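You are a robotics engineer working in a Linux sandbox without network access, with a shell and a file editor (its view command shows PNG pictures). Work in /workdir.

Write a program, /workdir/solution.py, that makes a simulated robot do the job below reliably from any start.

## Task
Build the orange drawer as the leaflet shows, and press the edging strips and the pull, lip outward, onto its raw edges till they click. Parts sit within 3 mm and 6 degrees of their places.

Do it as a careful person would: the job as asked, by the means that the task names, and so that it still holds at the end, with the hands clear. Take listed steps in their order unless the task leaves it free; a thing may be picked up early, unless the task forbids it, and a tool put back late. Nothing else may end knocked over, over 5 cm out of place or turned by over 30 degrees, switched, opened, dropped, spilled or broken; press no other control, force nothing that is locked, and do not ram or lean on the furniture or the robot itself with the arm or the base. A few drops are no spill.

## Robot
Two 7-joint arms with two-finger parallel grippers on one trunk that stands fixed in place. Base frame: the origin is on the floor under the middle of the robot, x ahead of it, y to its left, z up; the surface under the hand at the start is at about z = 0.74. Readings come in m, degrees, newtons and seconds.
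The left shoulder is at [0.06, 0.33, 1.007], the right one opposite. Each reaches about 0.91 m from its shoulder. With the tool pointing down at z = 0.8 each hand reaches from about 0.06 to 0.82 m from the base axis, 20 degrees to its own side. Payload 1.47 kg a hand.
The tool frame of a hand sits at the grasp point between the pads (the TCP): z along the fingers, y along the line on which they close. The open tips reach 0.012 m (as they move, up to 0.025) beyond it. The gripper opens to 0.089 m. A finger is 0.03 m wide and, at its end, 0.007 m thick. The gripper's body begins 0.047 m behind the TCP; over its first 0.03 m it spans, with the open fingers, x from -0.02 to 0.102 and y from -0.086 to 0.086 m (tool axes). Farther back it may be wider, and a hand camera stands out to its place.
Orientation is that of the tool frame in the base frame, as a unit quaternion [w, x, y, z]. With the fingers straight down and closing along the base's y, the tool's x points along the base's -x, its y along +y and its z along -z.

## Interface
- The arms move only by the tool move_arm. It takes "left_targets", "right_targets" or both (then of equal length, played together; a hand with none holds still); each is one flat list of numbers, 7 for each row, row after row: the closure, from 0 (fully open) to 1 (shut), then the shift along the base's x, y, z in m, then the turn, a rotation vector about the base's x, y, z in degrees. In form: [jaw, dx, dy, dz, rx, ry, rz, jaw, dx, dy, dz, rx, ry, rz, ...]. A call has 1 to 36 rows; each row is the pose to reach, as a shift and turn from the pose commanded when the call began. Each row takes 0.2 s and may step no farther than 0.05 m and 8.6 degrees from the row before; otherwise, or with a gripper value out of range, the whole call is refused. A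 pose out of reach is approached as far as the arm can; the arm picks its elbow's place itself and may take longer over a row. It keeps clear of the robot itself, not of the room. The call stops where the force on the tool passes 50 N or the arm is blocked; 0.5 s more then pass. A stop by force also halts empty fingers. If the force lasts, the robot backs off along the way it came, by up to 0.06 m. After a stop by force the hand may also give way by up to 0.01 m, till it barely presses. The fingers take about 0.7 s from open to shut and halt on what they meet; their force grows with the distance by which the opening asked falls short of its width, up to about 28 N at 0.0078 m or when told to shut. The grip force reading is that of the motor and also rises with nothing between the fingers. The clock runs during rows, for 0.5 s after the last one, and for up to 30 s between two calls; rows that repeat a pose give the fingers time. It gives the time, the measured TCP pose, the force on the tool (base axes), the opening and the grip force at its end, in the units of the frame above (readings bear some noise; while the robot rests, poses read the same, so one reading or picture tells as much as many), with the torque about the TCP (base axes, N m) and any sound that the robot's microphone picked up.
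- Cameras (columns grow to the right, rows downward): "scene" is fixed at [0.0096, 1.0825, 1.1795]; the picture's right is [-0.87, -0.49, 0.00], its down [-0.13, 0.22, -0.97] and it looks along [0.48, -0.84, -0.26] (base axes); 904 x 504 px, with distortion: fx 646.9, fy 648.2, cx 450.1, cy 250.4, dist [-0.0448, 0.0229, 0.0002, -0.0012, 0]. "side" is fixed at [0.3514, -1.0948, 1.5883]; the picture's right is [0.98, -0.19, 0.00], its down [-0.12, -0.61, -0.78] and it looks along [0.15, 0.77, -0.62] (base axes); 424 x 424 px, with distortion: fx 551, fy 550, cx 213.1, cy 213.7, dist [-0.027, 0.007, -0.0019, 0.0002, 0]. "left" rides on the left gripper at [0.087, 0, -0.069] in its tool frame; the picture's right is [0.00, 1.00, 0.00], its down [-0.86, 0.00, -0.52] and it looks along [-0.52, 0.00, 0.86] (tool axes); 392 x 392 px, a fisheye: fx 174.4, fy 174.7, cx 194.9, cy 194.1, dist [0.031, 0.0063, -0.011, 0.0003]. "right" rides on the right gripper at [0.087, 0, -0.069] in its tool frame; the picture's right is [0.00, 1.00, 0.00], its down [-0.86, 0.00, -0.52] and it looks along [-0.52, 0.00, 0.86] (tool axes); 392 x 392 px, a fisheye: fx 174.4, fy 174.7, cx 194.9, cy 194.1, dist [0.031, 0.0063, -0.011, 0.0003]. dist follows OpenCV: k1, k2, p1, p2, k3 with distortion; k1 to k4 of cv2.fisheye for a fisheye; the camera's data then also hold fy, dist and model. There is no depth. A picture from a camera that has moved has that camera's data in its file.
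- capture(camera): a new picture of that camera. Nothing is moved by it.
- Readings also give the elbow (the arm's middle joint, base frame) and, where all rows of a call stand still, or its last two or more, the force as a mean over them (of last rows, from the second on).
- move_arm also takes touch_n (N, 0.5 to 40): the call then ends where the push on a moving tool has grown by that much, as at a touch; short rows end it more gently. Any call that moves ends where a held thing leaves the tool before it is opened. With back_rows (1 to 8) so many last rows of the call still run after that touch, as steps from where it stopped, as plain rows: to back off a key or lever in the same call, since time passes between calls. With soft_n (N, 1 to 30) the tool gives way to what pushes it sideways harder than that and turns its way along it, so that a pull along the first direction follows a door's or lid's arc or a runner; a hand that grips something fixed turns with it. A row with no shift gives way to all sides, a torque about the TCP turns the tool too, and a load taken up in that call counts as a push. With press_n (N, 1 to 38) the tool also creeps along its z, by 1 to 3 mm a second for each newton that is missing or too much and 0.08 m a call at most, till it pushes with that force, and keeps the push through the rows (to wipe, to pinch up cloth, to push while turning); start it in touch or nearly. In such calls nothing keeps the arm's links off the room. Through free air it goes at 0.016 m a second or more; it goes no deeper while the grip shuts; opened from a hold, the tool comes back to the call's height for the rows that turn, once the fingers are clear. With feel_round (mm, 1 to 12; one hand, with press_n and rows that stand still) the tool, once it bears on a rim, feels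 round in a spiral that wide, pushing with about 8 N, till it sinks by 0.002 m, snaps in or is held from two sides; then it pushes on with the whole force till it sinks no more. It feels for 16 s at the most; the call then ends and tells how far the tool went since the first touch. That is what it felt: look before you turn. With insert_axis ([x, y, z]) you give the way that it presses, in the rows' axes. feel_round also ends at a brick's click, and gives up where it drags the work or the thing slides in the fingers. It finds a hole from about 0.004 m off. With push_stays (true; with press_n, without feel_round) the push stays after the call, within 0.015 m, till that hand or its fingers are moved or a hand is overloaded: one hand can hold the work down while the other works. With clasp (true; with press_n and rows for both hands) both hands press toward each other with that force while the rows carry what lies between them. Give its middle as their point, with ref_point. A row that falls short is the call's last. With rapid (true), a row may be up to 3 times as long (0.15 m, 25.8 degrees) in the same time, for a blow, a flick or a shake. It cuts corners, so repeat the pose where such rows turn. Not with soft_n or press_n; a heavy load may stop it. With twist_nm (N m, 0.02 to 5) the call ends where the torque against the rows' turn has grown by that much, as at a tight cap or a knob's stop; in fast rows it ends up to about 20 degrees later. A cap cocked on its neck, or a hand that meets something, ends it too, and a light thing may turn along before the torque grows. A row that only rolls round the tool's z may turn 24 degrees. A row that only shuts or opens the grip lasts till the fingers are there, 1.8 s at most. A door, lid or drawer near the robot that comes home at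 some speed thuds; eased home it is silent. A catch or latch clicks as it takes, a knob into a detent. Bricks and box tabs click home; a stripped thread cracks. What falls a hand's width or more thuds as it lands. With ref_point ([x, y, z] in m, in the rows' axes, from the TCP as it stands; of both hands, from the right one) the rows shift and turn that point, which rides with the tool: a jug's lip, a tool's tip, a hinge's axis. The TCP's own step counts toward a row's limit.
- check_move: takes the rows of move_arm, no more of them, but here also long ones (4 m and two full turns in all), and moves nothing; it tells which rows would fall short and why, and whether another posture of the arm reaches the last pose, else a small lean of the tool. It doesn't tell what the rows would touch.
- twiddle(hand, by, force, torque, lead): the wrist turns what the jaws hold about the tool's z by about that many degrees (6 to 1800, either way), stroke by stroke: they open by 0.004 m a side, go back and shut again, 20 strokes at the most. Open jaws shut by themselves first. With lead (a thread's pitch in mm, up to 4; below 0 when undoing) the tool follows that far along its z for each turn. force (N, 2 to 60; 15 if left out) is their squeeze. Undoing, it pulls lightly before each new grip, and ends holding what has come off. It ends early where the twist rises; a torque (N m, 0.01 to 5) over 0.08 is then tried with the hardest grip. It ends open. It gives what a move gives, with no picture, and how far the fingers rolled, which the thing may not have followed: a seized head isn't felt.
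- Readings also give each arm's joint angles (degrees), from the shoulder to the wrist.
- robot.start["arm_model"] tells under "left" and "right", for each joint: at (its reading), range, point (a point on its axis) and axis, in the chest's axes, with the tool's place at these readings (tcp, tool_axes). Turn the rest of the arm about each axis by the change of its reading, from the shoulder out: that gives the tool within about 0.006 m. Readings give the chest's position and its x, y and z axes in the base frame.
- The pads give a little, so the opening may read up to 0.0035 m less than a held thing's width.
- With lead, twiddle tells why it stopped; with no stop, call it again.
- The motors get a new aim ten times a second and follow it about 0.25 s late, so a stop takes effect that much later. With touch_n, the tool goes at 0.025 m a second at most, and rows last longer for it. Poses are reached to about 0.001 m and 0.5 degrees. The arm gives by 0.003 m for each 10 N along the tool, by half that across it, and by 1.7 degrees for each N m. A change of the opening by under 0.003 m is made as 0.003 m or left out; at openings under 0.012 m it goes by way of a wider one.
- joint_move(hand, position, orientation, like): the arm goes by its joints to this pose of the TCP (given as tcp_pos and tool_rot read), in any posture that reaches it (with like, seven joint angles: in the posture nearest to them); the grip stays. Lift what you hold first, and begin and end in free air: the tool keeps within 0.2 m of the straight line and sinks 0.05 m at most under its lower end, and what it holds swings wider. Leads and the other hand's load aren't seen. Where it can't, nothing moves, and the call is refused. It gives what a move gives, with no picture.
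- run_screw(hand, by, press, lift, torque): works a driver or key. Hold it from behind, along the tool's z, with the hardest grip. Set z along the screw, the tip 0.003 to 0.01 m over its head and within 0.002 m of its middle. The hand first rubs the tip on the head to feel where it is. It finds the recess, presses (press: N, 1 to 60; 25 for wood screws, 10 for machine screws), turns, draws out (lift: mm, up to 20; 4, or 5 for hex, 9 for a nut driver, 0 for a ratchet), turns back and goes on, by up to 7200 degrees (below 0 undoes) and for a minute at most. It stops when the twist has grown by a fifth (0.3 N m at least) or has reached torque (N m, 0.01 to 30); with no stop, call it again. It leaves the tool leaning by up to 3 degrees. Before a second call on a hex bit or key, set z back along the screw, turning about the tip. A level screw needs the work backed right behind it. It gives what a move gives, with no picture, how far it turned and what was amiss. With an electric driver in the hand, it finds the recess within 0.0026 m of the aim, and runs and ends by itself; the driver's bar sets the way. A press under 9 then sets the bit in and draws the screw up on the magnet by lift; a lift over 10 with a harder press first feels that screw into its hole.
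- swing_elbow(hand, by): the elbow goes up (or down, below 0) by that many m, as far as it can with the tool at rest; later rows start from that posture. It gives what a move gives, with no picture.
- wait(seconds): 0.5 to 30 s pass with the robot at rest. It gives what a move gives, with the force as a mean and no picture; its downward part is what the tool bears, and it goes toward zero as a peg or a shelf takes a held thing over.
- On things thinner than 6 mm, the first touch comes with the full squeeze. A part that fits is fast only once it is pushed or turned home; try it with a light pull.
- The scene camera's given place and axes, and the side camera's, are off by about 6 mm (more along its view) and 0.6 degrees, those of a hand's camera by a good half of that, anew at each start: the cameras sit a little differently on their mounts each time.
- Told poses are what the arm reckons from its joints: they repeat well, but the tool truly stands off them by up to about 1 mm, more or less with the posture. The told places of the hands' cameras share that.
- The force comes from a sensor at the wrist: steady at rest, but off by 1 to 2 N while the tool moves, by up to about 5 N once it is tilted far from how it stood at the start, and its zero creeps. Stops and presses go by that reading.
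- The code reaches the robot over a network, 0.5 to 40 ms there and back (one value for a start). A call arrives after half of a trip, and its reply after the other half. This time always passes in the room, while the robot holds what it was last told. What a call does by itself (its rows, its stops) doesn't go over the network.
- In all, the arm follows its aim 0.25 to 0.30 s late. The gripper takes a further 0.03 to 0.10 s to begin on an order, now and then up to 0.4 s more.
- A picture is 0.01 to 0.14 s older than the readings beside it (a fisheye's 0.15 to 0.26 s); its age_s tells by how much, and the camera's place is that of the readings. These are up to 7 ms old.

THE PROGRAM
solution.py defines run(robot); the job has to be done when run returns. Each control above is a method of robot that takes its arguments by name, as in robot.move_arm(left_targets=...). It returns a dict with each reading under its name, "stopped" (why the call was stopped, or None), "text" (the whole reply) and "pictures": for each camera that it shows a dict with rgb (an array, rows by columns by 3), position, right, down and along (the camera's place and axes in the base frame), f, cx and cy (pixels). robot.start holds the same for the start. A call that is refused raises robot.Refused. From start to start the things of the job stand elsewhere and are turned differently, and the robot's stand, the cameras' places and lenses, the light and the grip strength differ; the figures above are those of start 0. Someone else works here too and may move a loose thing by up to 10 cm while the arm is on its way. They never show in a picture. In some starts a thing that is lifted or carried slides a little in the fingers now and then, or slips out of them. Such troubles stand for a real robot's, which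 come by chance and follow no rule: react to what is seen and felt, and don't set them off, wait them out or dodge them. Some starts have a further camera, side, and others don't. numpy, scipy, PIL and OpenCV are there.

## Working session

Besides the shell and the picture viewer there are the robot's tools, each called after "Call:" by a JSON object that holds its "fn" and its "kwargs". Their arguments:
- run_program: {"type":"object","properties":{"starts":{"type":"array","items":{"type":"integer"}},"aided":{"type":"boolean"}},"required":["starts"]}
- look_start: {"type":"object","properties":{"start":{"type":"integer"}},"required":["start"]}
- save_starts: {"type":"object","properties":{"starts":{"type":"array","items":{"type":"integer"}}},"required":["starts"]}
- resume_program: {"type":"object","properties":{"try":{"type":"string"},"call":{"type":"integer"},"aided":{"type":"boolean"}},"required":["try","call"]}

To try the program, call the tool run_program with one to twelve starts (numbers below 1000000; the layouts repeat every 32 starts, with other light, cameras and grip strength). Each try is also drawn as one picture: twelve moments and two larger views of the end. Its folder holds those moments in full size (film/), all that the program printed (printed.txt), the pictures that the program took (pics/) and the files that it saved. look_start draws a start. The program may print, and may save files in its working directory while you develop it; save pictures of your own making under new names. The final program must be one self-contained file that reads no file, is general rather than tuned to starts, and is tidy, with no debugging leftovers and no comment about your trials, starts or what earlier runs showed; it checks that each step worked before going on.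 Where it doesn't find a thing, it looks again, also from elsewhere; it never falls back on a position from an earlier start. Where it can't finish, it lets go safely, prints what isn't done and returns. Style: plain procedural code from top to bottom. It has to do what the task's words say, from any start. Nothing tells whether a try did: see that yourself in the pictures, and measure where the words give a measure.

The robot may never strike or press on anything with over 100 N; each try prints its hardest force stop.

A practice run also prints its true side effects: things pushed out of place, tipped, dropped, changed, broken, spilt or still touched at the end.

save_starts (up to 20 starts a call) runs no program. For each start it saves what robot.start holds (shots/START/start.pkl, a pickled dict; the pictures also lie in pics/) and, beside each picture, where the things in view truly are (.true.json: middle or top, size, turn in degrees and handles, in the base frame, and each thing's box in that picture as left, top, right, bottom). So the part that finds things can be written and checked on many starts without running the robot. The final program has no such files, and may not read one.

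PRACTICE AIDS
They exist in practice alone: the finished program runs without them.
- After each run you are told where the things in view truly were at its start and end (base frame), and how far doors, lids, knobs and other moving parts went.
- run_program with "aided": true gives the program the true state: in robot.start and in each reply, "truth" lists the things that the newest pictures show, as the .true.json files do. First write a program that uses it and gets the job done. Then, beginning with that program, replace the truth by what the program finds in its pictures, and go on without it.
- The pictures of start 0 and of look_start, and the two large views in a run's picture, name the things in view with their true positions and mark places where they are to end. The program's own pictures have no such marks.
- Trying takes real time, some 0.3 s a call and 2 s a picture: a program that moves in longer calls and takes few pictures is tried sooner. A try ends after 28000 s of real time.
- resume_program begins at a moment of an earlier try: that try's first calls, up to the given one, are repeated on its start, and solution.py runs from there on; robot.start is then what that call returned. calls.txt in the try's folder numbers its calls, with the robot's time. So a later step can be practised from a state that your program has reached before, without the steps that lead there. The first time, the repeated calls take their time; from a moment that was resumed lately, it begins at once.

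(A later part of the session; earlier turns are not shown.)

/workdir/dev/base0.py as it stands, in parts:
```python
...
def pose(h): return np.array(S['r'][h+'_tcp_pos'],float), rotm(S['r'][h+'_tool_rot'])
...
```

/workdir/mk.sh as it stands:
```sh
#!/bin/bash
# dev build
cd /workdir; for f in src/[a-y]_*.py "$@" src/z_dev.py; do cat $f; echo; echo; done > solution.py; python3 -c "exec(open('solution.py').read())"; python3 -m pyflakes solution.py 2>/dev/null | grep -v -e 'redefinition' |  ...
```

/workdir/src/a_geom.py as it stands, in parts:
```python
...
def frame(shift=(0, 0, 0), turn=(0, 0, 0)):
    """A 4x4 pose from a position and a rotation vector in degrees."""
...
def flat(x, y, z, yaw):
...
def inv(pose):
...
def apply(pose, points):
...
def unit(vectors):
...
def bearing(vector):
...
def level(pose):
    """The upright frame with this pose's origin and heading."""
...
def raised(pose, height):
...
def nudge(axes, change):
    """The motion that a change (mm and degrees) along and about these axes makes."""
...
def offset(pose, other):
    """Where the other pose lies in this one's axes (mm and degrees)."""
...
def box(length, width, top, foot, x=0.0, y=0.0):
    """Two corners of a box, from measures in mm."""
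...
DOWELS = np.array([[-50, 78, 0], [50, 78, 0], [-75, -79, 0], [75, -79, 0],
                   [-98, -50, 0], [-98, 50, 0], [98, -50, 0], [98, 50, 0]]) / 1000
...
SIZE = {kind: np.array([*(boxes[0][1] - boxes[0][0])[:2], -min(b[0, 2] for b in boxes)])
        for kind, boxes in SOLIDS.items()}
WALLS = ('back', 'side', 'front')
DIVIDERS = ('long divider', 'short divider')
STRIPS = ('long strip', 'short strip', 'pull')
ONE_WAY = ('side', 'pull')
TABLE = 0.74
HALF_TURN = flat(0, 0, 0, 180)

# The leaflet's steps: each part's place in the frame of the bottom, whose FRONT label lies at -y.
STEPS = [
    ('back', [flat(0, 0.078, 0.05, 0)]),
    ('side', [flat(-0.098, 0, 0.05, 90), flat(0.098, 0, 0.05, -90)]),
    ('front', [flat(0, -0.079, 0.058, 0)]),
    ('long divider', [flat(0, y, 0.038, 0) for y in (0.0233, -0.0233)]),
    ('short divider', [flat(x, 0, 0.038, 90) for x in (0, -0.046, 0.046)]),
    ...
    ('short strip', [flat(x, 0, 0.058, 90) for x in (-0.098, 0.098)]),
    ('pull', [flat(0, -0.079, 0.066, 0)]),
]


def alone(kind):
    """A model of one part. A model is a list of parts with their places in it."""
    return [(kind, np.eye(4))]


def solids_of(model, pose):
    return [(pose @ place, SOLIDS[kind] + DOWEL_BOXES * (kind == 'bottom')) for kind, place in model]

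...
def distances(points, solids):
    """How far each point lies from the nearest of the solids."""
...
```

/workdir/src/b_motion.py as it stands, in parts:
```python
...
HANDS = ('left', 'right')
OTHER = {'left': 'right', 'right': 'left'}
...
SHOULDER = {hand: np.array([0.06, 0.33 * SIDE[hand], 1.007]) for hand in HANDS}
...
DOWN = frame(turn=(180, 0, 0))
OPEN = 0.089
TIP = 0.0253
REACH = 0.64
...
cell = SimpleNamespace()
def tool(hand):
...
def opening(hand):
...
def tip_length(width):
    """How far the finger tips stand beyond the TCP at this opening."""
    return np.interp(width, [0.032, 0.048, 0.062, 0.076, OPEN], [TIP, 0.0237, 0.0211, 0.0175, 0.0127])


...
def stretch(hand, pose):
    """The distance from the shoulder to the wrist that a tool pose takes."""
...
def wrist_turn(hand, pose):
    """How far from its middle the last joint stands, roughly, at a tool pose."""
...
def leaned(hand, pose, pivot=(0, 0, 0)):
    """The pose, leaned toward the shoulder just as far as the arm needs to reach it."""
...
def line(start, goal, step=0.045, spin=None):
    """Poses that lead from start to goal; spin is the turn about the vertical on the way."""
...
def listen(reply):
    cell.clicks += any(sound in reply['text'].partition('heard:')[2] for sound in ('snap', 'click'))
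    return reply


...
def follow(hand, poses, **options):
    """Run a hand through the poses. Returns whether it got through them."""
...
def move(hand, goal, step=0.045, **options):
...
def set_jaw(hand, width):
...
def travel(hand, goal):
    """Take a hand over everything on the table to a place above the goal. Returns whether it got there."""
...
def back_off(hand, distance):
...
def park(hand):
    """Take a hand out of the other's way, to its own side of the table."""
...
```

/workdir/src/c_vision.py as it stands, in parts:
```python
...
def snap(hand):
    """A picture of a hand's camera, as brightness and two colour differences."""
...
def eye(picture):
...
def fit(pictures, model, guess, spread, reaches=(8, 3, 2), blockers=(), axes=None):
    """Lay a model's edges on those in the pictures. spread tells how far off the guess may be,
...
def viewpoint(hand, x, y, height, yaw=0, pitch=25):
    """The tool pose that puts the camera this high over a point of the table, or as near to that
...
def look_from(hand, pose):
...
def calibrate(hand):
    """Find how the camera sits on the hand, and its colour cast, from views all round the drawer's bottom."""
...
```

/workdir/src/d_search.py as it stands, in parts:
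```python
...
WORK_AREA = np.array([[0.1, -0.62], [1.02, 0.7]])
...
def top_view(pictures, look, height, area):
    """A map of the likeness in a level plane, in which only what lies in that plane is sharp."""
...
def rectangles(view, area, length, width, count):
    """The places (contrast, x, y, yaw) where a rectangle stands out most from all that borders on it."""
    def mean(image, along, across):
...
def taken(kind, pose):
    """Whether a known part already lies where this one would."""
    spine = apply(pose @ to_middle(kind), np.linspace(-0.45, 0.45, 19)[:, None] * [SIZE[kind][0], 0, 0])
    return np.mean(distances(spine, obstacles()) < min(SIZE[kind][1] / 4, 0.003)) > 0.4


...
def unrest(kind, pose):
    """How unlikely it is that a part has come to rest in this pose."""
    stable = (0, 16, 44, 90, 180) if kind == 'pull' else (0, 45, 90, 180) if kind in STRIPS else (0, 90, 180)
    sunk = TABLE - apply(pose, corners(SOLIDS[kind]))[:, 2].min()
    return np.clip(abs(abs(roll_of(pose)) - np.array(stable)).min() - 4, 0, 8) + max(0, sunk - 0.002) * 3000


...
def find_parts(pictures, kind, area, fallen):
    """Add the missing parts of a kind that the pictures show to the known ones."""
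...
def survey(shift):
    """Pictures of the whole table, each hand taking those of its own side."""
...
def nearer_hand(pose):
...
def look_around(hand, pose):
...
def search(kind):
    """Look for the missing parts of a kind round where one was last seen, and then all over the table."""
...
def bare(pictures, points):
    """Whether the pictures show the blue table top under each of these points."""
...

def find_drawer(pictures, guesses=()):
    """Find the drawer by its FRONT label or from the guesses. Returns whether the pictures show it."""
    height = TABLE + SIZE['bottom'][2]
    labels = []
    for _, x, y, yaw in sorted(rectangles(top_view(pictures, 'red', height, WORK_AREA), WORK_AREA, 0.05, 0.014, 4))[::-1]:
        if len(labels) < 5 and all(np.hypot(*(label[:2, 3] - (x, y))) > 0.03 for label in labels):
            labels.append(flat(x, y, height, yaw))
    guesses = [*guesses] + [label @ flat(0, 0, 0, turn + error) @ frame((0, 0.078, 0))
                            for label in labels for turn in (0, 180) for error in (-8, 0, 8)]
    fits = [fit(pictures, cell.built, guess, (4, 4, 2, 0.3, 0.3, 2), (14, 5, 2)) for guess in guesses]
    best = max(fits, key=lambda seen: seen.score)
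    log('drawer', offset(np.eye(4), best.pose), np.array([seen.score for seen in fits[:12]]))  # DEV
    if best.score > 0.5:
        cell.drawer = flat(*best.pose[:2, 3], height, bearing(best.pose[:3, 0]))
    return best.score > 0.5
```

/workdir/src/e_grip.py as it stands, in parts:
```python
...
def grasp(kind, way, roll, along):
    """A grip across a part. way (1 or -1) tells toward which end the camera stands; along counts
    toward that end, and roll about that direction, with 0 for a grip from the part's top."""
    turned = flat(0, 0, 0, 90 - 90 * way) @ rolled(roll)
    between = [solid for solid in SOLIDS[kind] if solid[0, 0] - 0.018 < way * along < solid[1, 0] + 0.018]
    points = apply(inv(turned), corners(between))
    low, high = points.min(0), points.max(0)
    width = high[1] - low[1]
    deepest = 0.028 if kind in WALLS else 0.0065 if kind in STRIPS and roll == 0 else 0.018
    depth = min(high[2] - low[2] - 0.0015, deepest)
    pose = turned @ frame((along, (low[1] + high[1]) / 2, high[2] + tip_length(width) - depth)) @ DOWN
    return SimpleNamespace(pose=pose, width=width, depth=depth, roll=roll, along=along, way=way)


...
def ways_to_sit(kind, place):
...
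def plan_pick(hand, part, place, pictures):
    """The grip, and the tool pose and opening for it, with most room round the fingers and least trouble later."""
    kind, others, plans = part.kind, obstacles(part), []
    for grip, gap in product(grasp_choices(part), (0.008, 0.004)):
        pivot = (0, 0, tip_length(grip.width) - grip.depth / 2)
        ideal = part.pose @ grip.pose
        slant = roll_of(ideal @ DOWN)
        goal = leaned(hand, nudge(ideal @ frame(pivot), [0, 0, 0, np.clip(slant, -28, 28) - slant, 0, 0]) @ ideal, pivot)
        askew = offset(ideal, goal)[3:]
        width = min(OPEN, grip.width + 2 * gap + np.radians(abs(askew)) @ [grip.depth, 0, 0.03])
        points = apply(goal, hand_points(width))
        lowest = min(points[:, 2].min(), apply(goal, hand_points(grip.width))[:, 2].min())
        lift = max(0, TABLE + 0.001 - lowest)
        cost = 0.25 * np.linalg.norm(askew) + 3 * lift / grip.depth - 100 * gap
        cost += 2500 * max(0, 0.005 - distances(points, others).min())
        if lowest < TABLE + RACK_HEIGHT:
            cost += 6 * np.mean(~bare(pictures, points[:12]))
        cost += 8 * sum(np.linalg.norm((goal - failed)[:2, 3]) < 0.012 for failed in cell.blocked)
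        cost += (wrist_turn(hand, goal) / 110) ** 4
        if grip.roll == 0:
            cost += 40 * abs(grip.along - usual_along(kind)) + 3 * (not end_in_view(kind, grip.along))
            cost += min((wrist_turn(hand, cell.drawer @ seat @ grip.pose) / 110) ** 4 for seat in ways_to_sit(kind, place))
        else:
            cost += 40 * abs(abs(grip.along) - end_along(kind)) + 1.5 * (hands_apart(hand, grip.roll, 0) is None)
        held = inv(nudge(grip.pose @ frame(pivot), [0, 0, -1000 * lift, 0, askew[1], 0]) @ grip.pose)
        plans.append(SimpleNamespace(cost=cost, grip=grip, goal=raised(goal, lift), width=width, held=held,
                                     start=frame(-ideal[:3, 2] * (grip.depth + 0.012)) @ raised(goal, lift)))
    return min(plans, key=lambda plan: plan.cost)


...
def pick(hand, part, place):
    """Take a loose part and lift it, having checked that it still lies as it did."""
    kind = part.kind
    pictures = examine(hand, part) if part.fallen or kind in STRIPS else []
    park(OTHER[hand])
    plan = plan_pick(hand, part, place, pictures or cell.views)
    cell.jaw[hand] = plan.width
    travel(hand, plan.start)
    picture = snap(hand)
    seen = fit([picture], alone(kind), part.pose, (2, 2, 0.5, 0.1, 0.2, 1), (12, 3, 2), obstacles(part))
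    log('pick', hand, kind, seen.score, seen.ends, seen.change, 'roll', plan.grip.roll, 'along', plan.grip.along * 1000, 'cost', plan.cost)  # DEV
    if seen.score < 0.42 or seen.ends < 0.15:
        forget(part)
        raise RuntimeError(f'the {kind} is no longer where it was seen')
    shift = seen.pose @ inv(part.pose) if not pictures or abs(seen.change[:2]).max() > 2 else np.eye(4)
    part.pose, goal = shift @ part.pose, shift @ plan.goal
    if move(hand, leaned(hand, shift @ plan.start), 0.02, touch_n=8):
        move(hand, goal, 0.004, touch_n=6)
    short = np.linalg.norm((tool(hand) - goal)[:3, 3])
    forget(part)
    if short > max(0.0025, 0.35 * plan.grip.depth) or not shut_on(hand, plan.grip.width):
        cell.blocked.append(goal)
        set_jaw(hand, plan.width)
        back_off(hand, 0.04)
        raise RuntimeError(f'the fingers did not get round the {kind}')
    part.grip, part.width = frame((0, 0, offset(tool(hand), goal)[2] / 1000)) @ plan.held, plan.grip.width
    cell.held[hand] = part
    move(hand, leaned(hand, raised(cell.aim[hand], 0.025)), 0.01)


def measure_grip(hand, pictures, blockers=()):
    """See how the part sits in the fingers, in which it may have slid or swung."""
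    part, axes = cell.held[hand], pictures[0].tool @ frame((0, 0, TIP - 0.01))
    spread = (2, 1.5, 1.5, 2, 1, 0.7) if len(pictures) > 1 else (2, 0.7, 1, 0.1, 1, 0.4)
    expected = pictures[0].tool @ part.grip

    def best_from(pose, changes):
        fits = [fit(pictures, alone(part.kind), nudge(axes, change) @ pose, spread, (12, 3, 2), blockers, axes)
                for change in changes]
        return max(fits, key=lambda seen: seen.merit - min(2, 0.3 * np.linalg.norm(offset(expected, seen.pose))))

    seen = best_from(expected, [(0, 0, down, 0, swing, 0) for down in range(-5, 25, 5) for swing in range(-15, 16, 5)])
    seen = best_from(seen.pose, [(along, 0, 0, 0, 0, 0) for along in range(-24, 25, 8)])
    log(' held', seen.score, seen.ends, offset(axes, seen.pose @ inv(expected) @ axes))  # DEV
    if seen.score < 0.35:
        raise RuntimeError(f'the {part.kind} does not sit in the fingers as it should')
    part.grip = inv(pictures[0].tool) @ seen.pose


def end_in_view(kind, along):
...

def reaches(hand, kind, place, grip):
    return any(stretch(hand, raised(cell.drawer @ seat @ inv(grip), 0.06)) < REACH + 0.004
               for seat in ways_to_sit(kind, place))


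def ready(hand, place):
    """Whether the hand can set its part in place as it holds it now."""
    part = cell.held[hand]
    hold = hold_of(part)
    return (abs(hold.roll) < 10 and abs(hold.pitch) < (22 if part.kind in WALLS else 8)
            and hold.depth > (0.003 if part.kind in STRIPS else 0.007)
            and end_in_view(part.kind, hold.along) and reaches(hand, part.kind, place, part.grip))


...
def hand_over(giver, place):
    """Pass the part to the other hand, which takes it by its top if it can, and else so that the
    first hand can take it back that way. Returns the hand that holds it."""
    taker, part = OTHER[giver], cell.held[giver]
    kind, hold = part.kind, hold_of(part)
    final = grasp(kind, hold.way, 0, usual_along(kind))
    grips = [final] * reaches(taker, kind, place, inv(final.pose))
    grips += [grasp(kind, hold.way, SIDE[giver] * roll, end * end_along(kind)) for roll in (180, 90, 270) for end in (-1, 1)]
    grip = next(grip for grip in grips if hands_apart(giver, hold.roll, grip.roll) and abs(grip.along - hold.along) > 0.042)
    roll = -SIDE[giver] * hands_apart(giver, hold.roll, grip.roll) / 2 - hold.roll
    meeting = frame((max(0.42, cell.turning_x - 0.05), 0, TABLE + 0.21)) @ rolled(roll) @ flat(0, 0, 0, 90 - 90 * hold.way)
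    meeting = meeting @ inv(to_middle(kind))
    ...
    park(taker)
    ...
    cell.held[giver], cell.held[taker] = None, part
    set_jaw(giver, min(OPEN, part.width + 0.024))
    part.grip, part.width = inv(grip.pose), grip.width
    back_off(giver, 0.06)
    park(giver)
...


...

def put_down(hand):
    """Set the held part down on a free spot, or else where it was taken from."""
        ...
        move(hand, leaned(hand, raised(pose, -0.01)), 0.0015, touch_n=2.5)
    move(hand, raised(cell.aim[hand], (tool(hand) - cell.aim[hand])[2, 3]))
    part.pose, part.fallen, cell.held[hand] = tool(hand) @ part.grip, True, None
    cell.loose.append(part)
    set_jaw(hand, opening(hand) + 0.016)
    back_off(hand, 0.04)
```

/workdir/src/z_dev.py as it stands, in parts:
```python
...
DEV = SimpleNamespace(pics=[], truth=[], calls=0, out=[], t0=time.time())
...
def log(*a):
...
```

```bash
cd /workdir && cp -r src /tmp/src_012 && cat > /tmp/ed.py <<'EOF'
import sys
def sub(f, old, new, n=1):
    p='/workdir/src/'+f; s=open(p).read()
    assert s.count(old)>=1, (f, old)
    assert n!=1 or s.count(old)==1, ('many', f, old)
    open(p,'w').write(s.replace(old,new))
def cut(f, start, end, new):
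    p='/workdir/src/'+f; s=open(p).read()
    i=s.index(start); j=s.index(end,i) if end else len(s)
    open(p,'w').write(s[:i]+new+s[j:])
EOF
cp /tmp/ed.py dev/ed.py; cat > /tmp/e1.py <<'EOF'
from ed import *
sub('a_geom.py', """    ('pull', [flat(0, -0.079, 0.066, 0)]),
]
""", """    ('pull', [flat(0, -0.079, 0.066, 0)]),
]

# Heights above a part's seat: where it is lined up, and where it is surely in its guides.
# Then the force that takes it home.
WAY_IN = {kind: SimpleNamespace(lined_up=lined_up, within=within, push=push)
          for kinds, lined_up, within, push in ((WALLS, 0.016, 0.006, 26), (STRIPS, 0.02, 0.002, 29),
                                                (['long divider'], 0.062, 0.043, 10),
                                                (['short divider'], 0.064, 0.014, 10))
          for kind in kinds}
""")
sub('a_geom.py', "TABLE = 0.74\n", "TABLE = 0.74\nBOTTOM_HEIGHT = TABLE + SIZE['bottom'][2]\n")
sub('b_motion.py', "np.interp(width, [0.032, 0.048, 0.062, 0.076, OPEN], [TIP, 0.0237, 0.0211, 0.0175, 0.0127])",
    "np.interp(width, [0, 0.015, 0.032, 0.048, 0.062, 0.076, OPEN], [0.0243, TIP, TIP, 0.0237, 0.0211, 0.0175, 0.0127])")
sub('b_motion.py', "cell.clicks += any(", "cell.clicked |= any(")
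sub('d_search.py', "< min(SIZE[kind][1] / 4, 0.003)) > 0.4", "< 0.0015) > 0.4")
sub('d_search.py', "else (0, 90, 180)\n", "else (0, 90)\n")
cut('d_search.py', "def find_drawer(", None, '''def find_drawer(pictures):
    """Find the drawer where it was, or else by its FRONT label. Returns whether the pictures show it."""
    view, labels = top_view(pictures, 'red', BOTTOM_HEIGHT, WORK_AREA), []
    for _, x, y, yaw in sorted(rectangles(view, WORK_AREA, 0.05, 0.014, 4), reverse=True):
        if len(labels) < 5 and all(np.hypot(*(label[:2, 3] - (x, y))) > 0.03 for label in labels):
            labels.append(flat(x, y, BOTTOM_HEIGHT, yaw))
    guesses = [cell.drawer @ flat(0, 0, 0, turn) for turn in range(-24, 25, 8)]
    guesses += [label @ flat(0, 0, 0, turn + error) @ frame((0, 0.078, 0))
                for label in labels for turn in (0, 180) for error in (-8, 0, 8)]
    fits = [fit(pictures, cell.built, guess, (4, 4, 2, 0.3, 0.3, 2), (14, 5, 2)) for guess in guesses]
    best = max(fits, key=lambda seen: seen.score)
    log('drawer', offset(np.eye(4), best.pose), np.array([seen.score for seen in fits[:12]]))  # DEV
    if best.score > 0.5:
        cell.drawer = flat(*best.pose[:2, 3], BOTTOM_HEIGHT, bearing(best.pose[:3, 0]))
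    return best.score > 0.5
''')
sub('e_grip.py', "depth = min(high[2] - low[2] - 0.0015, deepest)", "depth = min(high[2] - low[2] + (0.002 if roll else -0.0015), deepest)")
sub('e_grip.py', "+ 3 * (not end_in_view(kind, grip.along))\n", "+ 3 * (not end_in_view(kind, grip.along))\n            cost += 3 * (not reaches(hand, kind, place, inv(grip.pose)))\n")
sub('e_grip.py', "    part.grip, part.width = frame((0, 0, offset(tool(hand), goal)[2] / 1000)) @ plan.held, plan.grip.width\n",
    "    part.grip, part.grasp = frame((0, 0, offset(tool(hand), goal)[2] / 1000)) @ plan.held, plan.grip\n")
cut('e_grip.py', "def measure_grip(", "    log(' held'", '''def measure_grip(hand, pictures, blockers=()):
    """See how the part sits in the fingers, in which it may have slid or swung."""
    part, axes = cell.held[hand], pictures[0].tool @ frame((0, 0, TIP - 0.01))
    roll = 2 if part.grasp.roll % 90 or part.kind == 'pull' else 0.1
    spread = (2, 1.5, 1.5, roll, 1, 0.7) if len(pictures) > 1 else (2, 0.7, 1, 0.1, 1, 0.4)
    expected = pictures[0].tool @ part.grip

    def best_from(pose, changes):
        fits = [fit(pictures, alone(part.kind), nudge(axes, change) @ pose, spread, (12, 3, 2), blockers, axes)
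                for change in changes]
        return max(fits, key=lambda seen: seen.score + 0.1 * seen.ends
                   - min(0.05, 0.007 * np.linalg.norm(offset(expected, seen.pose))))

    seen = best_from(expected, [(0, 0, down, 0, swing, 0) for down in np.arange(0, part.grasp.depth * 1000 - 3, 5)
                                for swing in range(-15, 16, 5)])
    seen = best_from(seen.pose, [(along, 0, 0, 0, 0, 0) for along in range(-24, 25, 8)])
''')
cut('e_grip.py', "def reaches(", "def ready(", '''def stretch_over(hand, kind, seat, grip):
    """The arm's stretch when it lines a part up over a seat."""
    return stretch(hand, raised(seat @ inv(grip), WAY_IN[kind].lined_up))


def reaches(hand, kind, place, grip):
    return any(stretch_over(hand, kind, cell.drawer @ way, grip) < REACH + 0.004 for way in ways_to_sit(kind, place))


''')
sub('e_grip.py', "    grips = [final] * reaches(", """    if not any(reaches(hand, kind, place, inv(final.pose)) for hand in HANDS):
        raise RuntimeError(f'neither hand reaches the place of the {kind}')
    grips = [final] * reaches(""")
sub('e_grip.py', "part.width + 0.024))\n    part.grip, part.width = inv(grip.pose), grip.width", "part.grasp.width + 0.024))\n    part.grip, part.grasp = inv(grip.pose), grip")
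EOF
cd dev && python3 /tmp/e1.py; cd ..; cat > src/f_build.py <<'EOF'
# ---------------------------------------------------------------- building

def usual_hand(kind):
    return 'left' if kind in WALLS or kind == 'pull' else 'right'


def locate_drawer():
    """Find the drawer, looking from farther and farther round if need be."""
    x, y = cell.drawer[:2, 3]
    for ahead, aside in ((0, 0), (0.1, 0.05), (-0.1, -0.05), (0, 0.22), (0, -0.22)):
        hand = 'left' if y + aside > 0.15 else 'right'
        pictures = [look_from(hand, viewpoint(hand, x + ahead + dx, y + aside + dy, 0.33, 20))
                    for dx, dy in ((-0.1, -0.02), (0, 0.07), (0.08, -0.05))]
        if find_drawer(pictures):
            cell.unsure = False
            return
    raise RuntimeError("the drawer's bottom is nowhere to be seen")


def measure_drawer(picture, blockers=()):
    seen = fit([picture], cell.built, cell.drawer, (2, 2, 0.7, 0.05, 0.05, 0.8), (10, 3, 2), blockers)
    log(' drawer', seen.score, seen.change[[0, 1, 2, 5]])  # DEV
    if seen.score < 0.6:
        raise RuntimeError('the drawer is no longer where it was seen')
    cell.drawer = level(seen.pose)


def press(hand, point, push, drag=0.0):
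    """Press on a point of the drawer with the shut fingers, if they meet it at about its height,
    and draw it toward the robot by drag. Returns how much too high the point then stands."""
    tip, height = tip_length(0), BOTTOM_HEIGHT + point[2, 3]
    goal = min((cell.drawer @ point @ flat(0, 0, tip, turn) @ DOWN for turn in (0, 180)),
               key=lambda pose: abs(wrist_turn(hand, pose)))
    goal = leaned(hand, goal, (0, 0, tip))

    def excess():
        return apply(tool(hand), list(product((-0.01, 0.01), (-0.004, 0.004), [tip])))[:, 2].min() - height

    if drag or abs(offset(goal, tool(hand))[3:]).max() > 25 or np.linalg.norm((goal - tool(hand))[:3, 3]) > 0.16:
        travel(hand, goal)
    if move(hand, leaned(hand, raised(goal, 0.028))):
        move(hand, raised(goal, -0.008), 0.004, touch_n=4)
    if abs(excess()) < 0.0055:
        # The arm gives outward under a push, so it presses a little inward to leave the drawer in place.
        axis = [*(-0.33 * unit(goal[:2, 3] - SHOULDER[hand][:2])).tolist(), -1]
        start = cell.aim[hand]
        follow(hand, [start] * 5 + line(start, frame((-drag, 0, 0)) @ start, 0.008), press_n=push, insert_axis=axis)
    result = excess()
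    move(hand, leaned(hand, frame((-drag, 0, 0.028)) @ goal), 0.015)
    return result


def distance_to_drag(margin):
    """How much nearer the drawer has to lie for upright hands to reach its open places, as far as the table goes."""
    room = apply(cell.drawer, DOWELS)[:, 0].min() - cell.table_edge - 0.025 + margin
    shift = 0
    while shift < room and any(
            stretch_over(usual_hand(kind), kind, frame((-shift, 0, 0)) @ cell.drawer @ place,
                         inv(grasp(kind, 1, 0, 0).pose)) > REACH - margin for kind, place in cell.to_do):
        shift += 0.005
    return shift


def bring_near():
    """Draw the drawer within reach if it is not, having cleared its way."""
    if not distance_to_drag(0):
        return
    shift = distance_to_drag(0.015)
    lane = [(frame((-way, 0, 0)) @ cell.drawer, [box(212, 172, 80, -20)]) for way in np.arange(0.01, shift + 0.01, 0.01)]
    for part in list(cell.loose):
        spine = apply(part.pose, np.linspace(-0.5, 0.5, 11)[:, None] * [SIZE[part.kind][0], 0, 0])
        room = distances(spine, lane)
        if room.min() < 0.016 or room[5] < 0.03:
            hand = usual_hand(part.kind)
            pick(hand, part, dict(STEPS)[part.kind][0])
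            measure_grip(hand, [snap(hand)])
            put_down(hand)
    hand = nearer_hand(cell.drawer)
    log('DRAG', shift * 1000, hand, 'edge', cell.table_edge * 1000)  # DEV
    park(OTHER[hand])
    set_jaw(hand, 0)
    middles = [place for kind, place in cell.built if kind == 'bottom' or kind in DIVIDERS]
    press(hand, max(middles, key=lambda place: place[2, 3]), 14, shift)
    cell.drawer = frame((-shift, 0, 0)) @ cell.drawer
    locate_drawer()
    if distance_to_drag(0):
        raise RuntimeError('the drawer did not come along')


def seat_pose(hand, place):
    """The tool pose at which the held part sits in its place."""
    return cell.drawer @ place @ inv(cell.held[hand].grip)


def height_over_seat(hand, place):
    return (tool(hand) - seat_pose(hand, place))[2, 3]


def lower(hand, place, height, step, touch):
    """Lower the held part to this height over its seat. Returns whether nothing stopped it."""
    return move(hand, raised(cell.aim[hand], height - height_over_seat(hand, place)), step, touch_n=touch)


def measure_both(hand):
    """See the held part and the drawer in one picture, so that the camera's errors cancel."""
    picture, part = snap(hand), cell.held[hand]
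    measure_grip(hand, [picture], solids_of(cell.built, cell.drawer))
    measure_drawer(picture, solids_of(alone(part.kind), picture.tool @ part.grip))


def enter(hand, place):
    """Lower the held part into its guides, feeling for them if it bears. Returns whether it is in."""
    kind = cell.held[hand].kind
    lined_up, within = WAY_IN[kind].lined_up, WAY_IN[kind].within
    aside = frame((0, -0.002 * (kind in ('side', 'front')), 0))
    if not move(hand, raised(seat_pose(hand, aside @ place), lined_up), 0.01, touch_n=6):
        return False
    measure_both(hand)
    over = raised(seat_pose(hand, place), lined_up - 0.002)
    move(hand, over)
    if abs(offset(over, tool(hand))[:3]).max() > 3:
        return False
    for _ in range(4):
        free = lower(hand, place, within, 0.002, 3)
        log(' entry', free, height_over_seat(hand, place) * 1000, offset(seat_pose(hand, place), tool(hand))[[0, 1, 5]])  # DEV
        if free or height_over_seat(hand, place) < within + 0.0025:
            return True
        follow(hand, [cell.aim[hand]] * 3, press_n=8, feel_round=2, insert_axis=[0, 0, -1])
        if cell.clicked:
            return True
        measure_both(hand)
        log(' felt', height_over_seat(hand, place) * 1000, offset(seat_pose(hand, place), tool(hand))[[0, 1, 5]])  # DEV
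        if np.linalg.norm((tool(hand) - seat_pose(hand, place))[:2, 3]) > 0.004:
            return False
        if height_over_seat(hand, place) < within + 0.0025:
            return True
    return False


def insert(hand, place):
    """Set the held part into its place and let go of it. Returns the hand that did so."""
    part = cell.held[hand]
    for _ in range(8):
        if not ready(hand, place):
            hand = hand_over(hand, place)
            continue
        place = min(ways_to_sit(part.kind, place), key=lambda way: abs(wrist_turn(hand, seat_pose(hand, way)))
                    + 2e4 * max(0, stretch_over(hand, part.kind, cell.drawer @ way, part.grip) - REACH))
        park(OTHER[hand])
        travel(hand, seat_pose(hand, place))
        measure_both(hand)
        if ready(hand, place) and enter(hand, place):
            break
    else:
        raise RuntimeError(f'the {part.kind} does not go into its place')
    if height_over_seat(hand, place) > 0.01:
        lower(hand, place, 0.003, 0.004, 12)
    lower(hand, place, -0.008, 0.002, 7)
    log(' pushed', height_over_seat(hand, place) * 1000, cell.clicked)  # DEV
    cell.last_seen[part.kind] = cell.drawer @ place
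    let_go(hand)
    measure_drawer(snap(hand), solids_of([(part.kind, place)], cell.drawer))
    return hand


def press_home(hand, kind, place):
    """Press a part down along its length, till it stands at its height and, if a strip, has clicked."""
    park(OTHER[hand])
    set_jaw(hand, 0)
    for push in (WAY_IN[kind].push, WAY_IN[kind].push + 8):
        shares = (0, -0.3, 0.3) if kind in STRIPS else (-0.3, 0.3)
        heights = [press(hand, place @ frame((share * SIZE[kind][0], 0, 0)), push) for share in shares]
        log('PRESSED', kind, np.array(heights) * 1000, cell.clicked)  # DEV
        seated = all(-0.0035 < height < 0.002 for height in heights[-2:])
        if seated and (cell.clicked or kind not in STRIPS):
            return
    raise RuntimeError(f'the {kind} has not clicked' if seated else f'the {kind} does not sit in its place')


def fetch(kind, place):
    """Pick up a part of this kind. Returns the hand that holds it."""
    search(kind)
    parts = [part for part in cell.loose if part.kind == kind]
    if not parts:
        raise RuntimeError(f'no {kind} is to be seen')
    part = min(parts, key=lambda part: np.linalg.norm((part.pose - cell.drawer)[:2, 3]) - part.fallen)
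    hand = usual_hand(kind)
    if stretch(hand, raised(level(part.pose), TIP) @ DOWN) > REACH + 0.13:
        hand = nearer_hand(part.pose)
    pick(hand, part, place)
    return hand


def add_part():
    """Carry out the leaflet's next step."""
    kind, place = cell.to_do[0]
    if cell.unsure:
        locate_drawer()
    bring_near()
    hand = usual_hand(kind) if cell.clicked else insert(fetch(kind, place), place)
    press_home(hand, kind, place)
    cell.built.append(cell.to_do.pop(0))
    cell.clicked = False


def prepare():
    """Find the bottom, set up the cameras on it, and find the loose parts and the table's near edge."""
    locate_drawer()
    cell.turning_x = max(0.4, cell.drawer[0, 3] - 0.03)
    calibrate('right')
    calibrate('left')
    cell.views = survey(0)
    for kind in WALLS[::-1] + DIVIDERS + STRIPS:
        find_parts(cell.views, kind, WORK_AREA, fallen=False)
    rows = [cell.drawer[:3, 3] + [(-before, y, 0) for y in np.linspace(-0.12, 0.12, 9)]
            for before in np.arange(0.14, 0.4, 0.005)]
    cell.table_edge = cell.drawer[0, 3] - 0.14 - 0.005 * sum(bare(cell.views, row).mean() > 0.3 for row in rows)


def inspect():
    """Look the drawer over, and count what is not seen in its place as still to do."""
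    pictures = look_around(nearer_hand(cell.drawer), cell.drawer)
    if not find_drawer(pictures):
        locate_drawer()
        raise RuntimeError('the drawer is no longer where it was seen')
    for step in cell.built[1:]:
        kind, place = step
        others = solids_of([other for other in cell.built if other is not step], cell.drawer)
        seen = fit(pictures, alone(kind), cell.drawer @ place, (1, 1, 1, 0.5, 0.5, 0.5), (3, 2), others)
        log('inspect', kind, seen.score, seen.ends, seen.change)  # DEV
        if seen.score < 0.3 or np.linalg.norm(seen.change[:3]) > 3:
            cell.to_do.append(step)


def clear_hands():
    for hand in HANDS:
        cell.jaw[hand] = OPEN
        park(hand)


def persist(step, tries):
    """Try a step till it works, starting with empty hands after each trouble. Returns whether it did."""
    for _ in range(tries):
        try:
            for hand in HANDS:
                if cell.held[hand]:
                    put_down(hand)
            step()
            return True
        except (RuntimeError, cell.robot.Refused) as trouble:
            print('Trouble:', trouble)
            log('TROUBLE', trouble)  # DEV
            cell.unsure = True
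    return False


def run(robot):
    vars(cell).update(
        robot=robot, reading=robot.start, clicked=False, unsure=True, turning_x=0.48,
        drawer=flat(0.52, 0, BOTTOM_HEIGHT, 0), built=alone('bottom'),
        to_do=[(kind, place) for kind, places in STEPS for place in places],
        loose=[], last_seen={}, blocked=[], views=[],
        jaw={hand: OPEN for hand in HANDS}, held={hand: None for hand in HANDS},
        mount={hand: np.eye(4) for hand in HANDS}, tint={hand: np.zeros(2) for hand in HANDS})
    cell.aim = {hand: tool(hand) for hand in HANDS}
    going = persist(prepare, 3)
    while going and cell.to_do:
        going = persist(add_part, 6)
    going = going and persist(inspect, 2)
    persist(clear_hands, 3)
    if cell.to_do:
        print('Not done:', ', '.join(kind for kind, _ in cell.to_do))
    else:
        print('The drawer is built.' if going else 'Not done: the last look at the drawer')
    log('END', len(cell.to_do))  # DEV
EOF
cat > /tmp/e2.py <<'EOF'
from ed import *
sub('e_grip.py', """    move(hand, raised(cell.aim[hand], (tool(hand) - cell.aim[hand])[2, 3]))
    part.pose, part.fallen, cell.held[hand] = tool(hand) @ part.grip, True, None
    cell.loose.append(part)
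    set_jaw(hand, opening(hand) + 0.016)
    back_off(hand, 0.04)""", """    part.pose, part.fallen = tool(hand) @ part.grip, True
    cell.loose.append(part)
    let_go(hand)""")
sub('e_grip.py', "def put_down(hand):", '''def let_go(hand):
    """Take the push off the held part, open the fingers a little and draw them back."""
    cell.held[hand] = None
    move(hand, raised(cell.aim[hand], max(0, (tool(hand) - cell.aim[hand])[2, 3])))
    set_jaw(hand, opening(hand) + 0.013)
    back_off(hand, 0.04)


def put_down(hand):''')
EOF
cd dev && python3 /tmp/e2.py; cd .. && ./mk.sh && grep -h ' drawer 0' runs/012*/log.txt runs/008*/log.txt | awk '{print $4}' | sort -n | head -20 | tr '\n' ' '
```

```text
0.39 0.41 0.46 0.47 0.49 0.53 0.55 0.55 0.55 0.56 0.57 0.59 0.6 0.6 0.6 0.61 0.62 0.62 0.62 0.62 
```

```bash
cd /workdir && for d in runs/012* runs/008*; do echo -n "$(basename $d): "; grep -E ' drawer 0|TROUBLE' $d/log.txt | awk '{if ($3=="TROUBLE") printf "T "; else printf "%d ", $4*100}'; echo; done
```

```text
012_start0: 80 81 84 86 80 77 76 T 78 79 T 90 87 87 90 86 86 89 87 86 87 90 87 87 90 87 86 86 86 90 87 87 86 90 88 86 87 86 T 81 79 86 83 80 87 85 82 93 91 89 87 87 88 89 89 89 89 88 86 88 87 88 88 89 88 86 85 88 83 81 81 T 85 83 84 T 84 81 T 81 81 T 
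012_start10: 80 84 85 86 89 86 83 88 87 81 81 82 90 90 90 90 89 T 90 87 T T T 
012_start11: 84 86 87 90 89 92 91 91 92 91 86 84 80 82 86 86 84 85 81 84 85 T T T T 
012_start15: 82 81 84 83 88 84 T T 86 87 87 85 86 87 87 87 T 86 86 88 88 88 87 88 87 T 
012_start4: 79 81 T 78 82 81 T 78 81 T 77 82 T 
012_start5: 84 83 85 87 87 85 86 86 91 88 90 91 90 92 91 89 92 91 89 89 90 89 T 88 89 87 84 85 87 88 86 87 84 84 
012_start6: 83 82 84 77 81 84 85 81 85 88 89 88 87 81 90 87 88 92 91 88 T T 92 92 89 90 92 89 90 86 87 88 82 88 88 87 88 90 88 87 87 83 86 
012_start7: 81 81 79 85 81 T T T T 
008_start1: 86 88 88 81 82 80 77 84 83 83 88 89 89 89 83 86 85 87 78 60 81 56 78 59 81 71 78 74 79 80 78 73 73 
008_start14: 85 88 87 76 83 81 80 74 68 89 90 90 75 79 78 80 75 62 75 66 77 64 74 71 62 55 56 60 61 67 62 
008_start15: 85 86 86 81 75 69 82 77 72 90 91 91 89 
008_start16: 91 89 88 79 83 81 39 41 55 66 67 81 81 82 78 90 91 90 90 74 82 
008_start18: 85 86 84 83 81 73 64 85 79 75 86 88 89 89 79 83 79 82 80 60 80 62 62 79 64 63 82 83 79 80 78 83 75 79 79 79 82 71 68 
008_start2: 88 89 89 78 72 68 81 85 82 91 87 89 87 75 81 75 82 68 46 49 76 47 71 53 80 80 78 75 77 79 69 64 
008_start27: 90 90 89 85 81 75 83 81 72 88 89 90 81 81 81 81 55 77 68 68 66 66 
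```

```bash
cd /workdir && sed -i 's/if seen.score < 0.6:/if seen.score < 0.55:/' src/f_build.py && ./mk.sh && cat > dev/names.py <<'EOF'
"undefined / unused global names in solution.py"
import ast,builtins,sys,symtable
src=open('/workdir/solution.py').read(); top=symtable.symtable(src,'s','exec')
defined={s.get_name() for s in top.get_symbols() if s.is_assigned() or s.is_imported() or s.is_namespace()}
used=set()
def walk(t):
    for s in t.get_symbols():
        if s.is_referenced() and (s.is_global() or t is top): used.add(s.get_name())
        if t is not top and s.is_local() and s.is_assigned() and not s.is_referenced() and s.get_name()!='_' and not any(s.get_name() in getattr(c,'get_frees',lambda:())() for c in t.get_children()): print('unused local',t.get_name(),s.get_name())
    for c in t.get_children(): walk(c)
walk(top)
print('undefined',used-defined-set(dir(builtins)),'unused',defined-used)
import re
print('cell attrs',sorted(set(re.findall(r'cell\.(\w+)',src))))
EOF
python3 dev/names.py
```

```text
unused local as_rows closure
unused local snap half
unused local calibrate plain
unused local nearest points
unused local refine middle
unused local refine blockers
unused local refine spread
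unused local survey x
unused local survey y
unused local survey stations
unused local look_around x
unused local look_around y
unused local examine above
unused local locate_drawer x
unused local locate_drawer ahead
unused local locate_drawer hand
unused local press_home push
unused local prepare before
unused local spy wrapped
undefined set() unused {'_', 'log_truth', 'find_edges'}
cell attrs ['aim', 'blocked', 'built', 'clicked', 'drawer', 'free', 'held', 'jaw', 'last_seen', 'loose', 'mount', 'reading', 'robot', 'table_edge', 'tint', 'to_do', 'turning_x', 'unsure', 'views']
```

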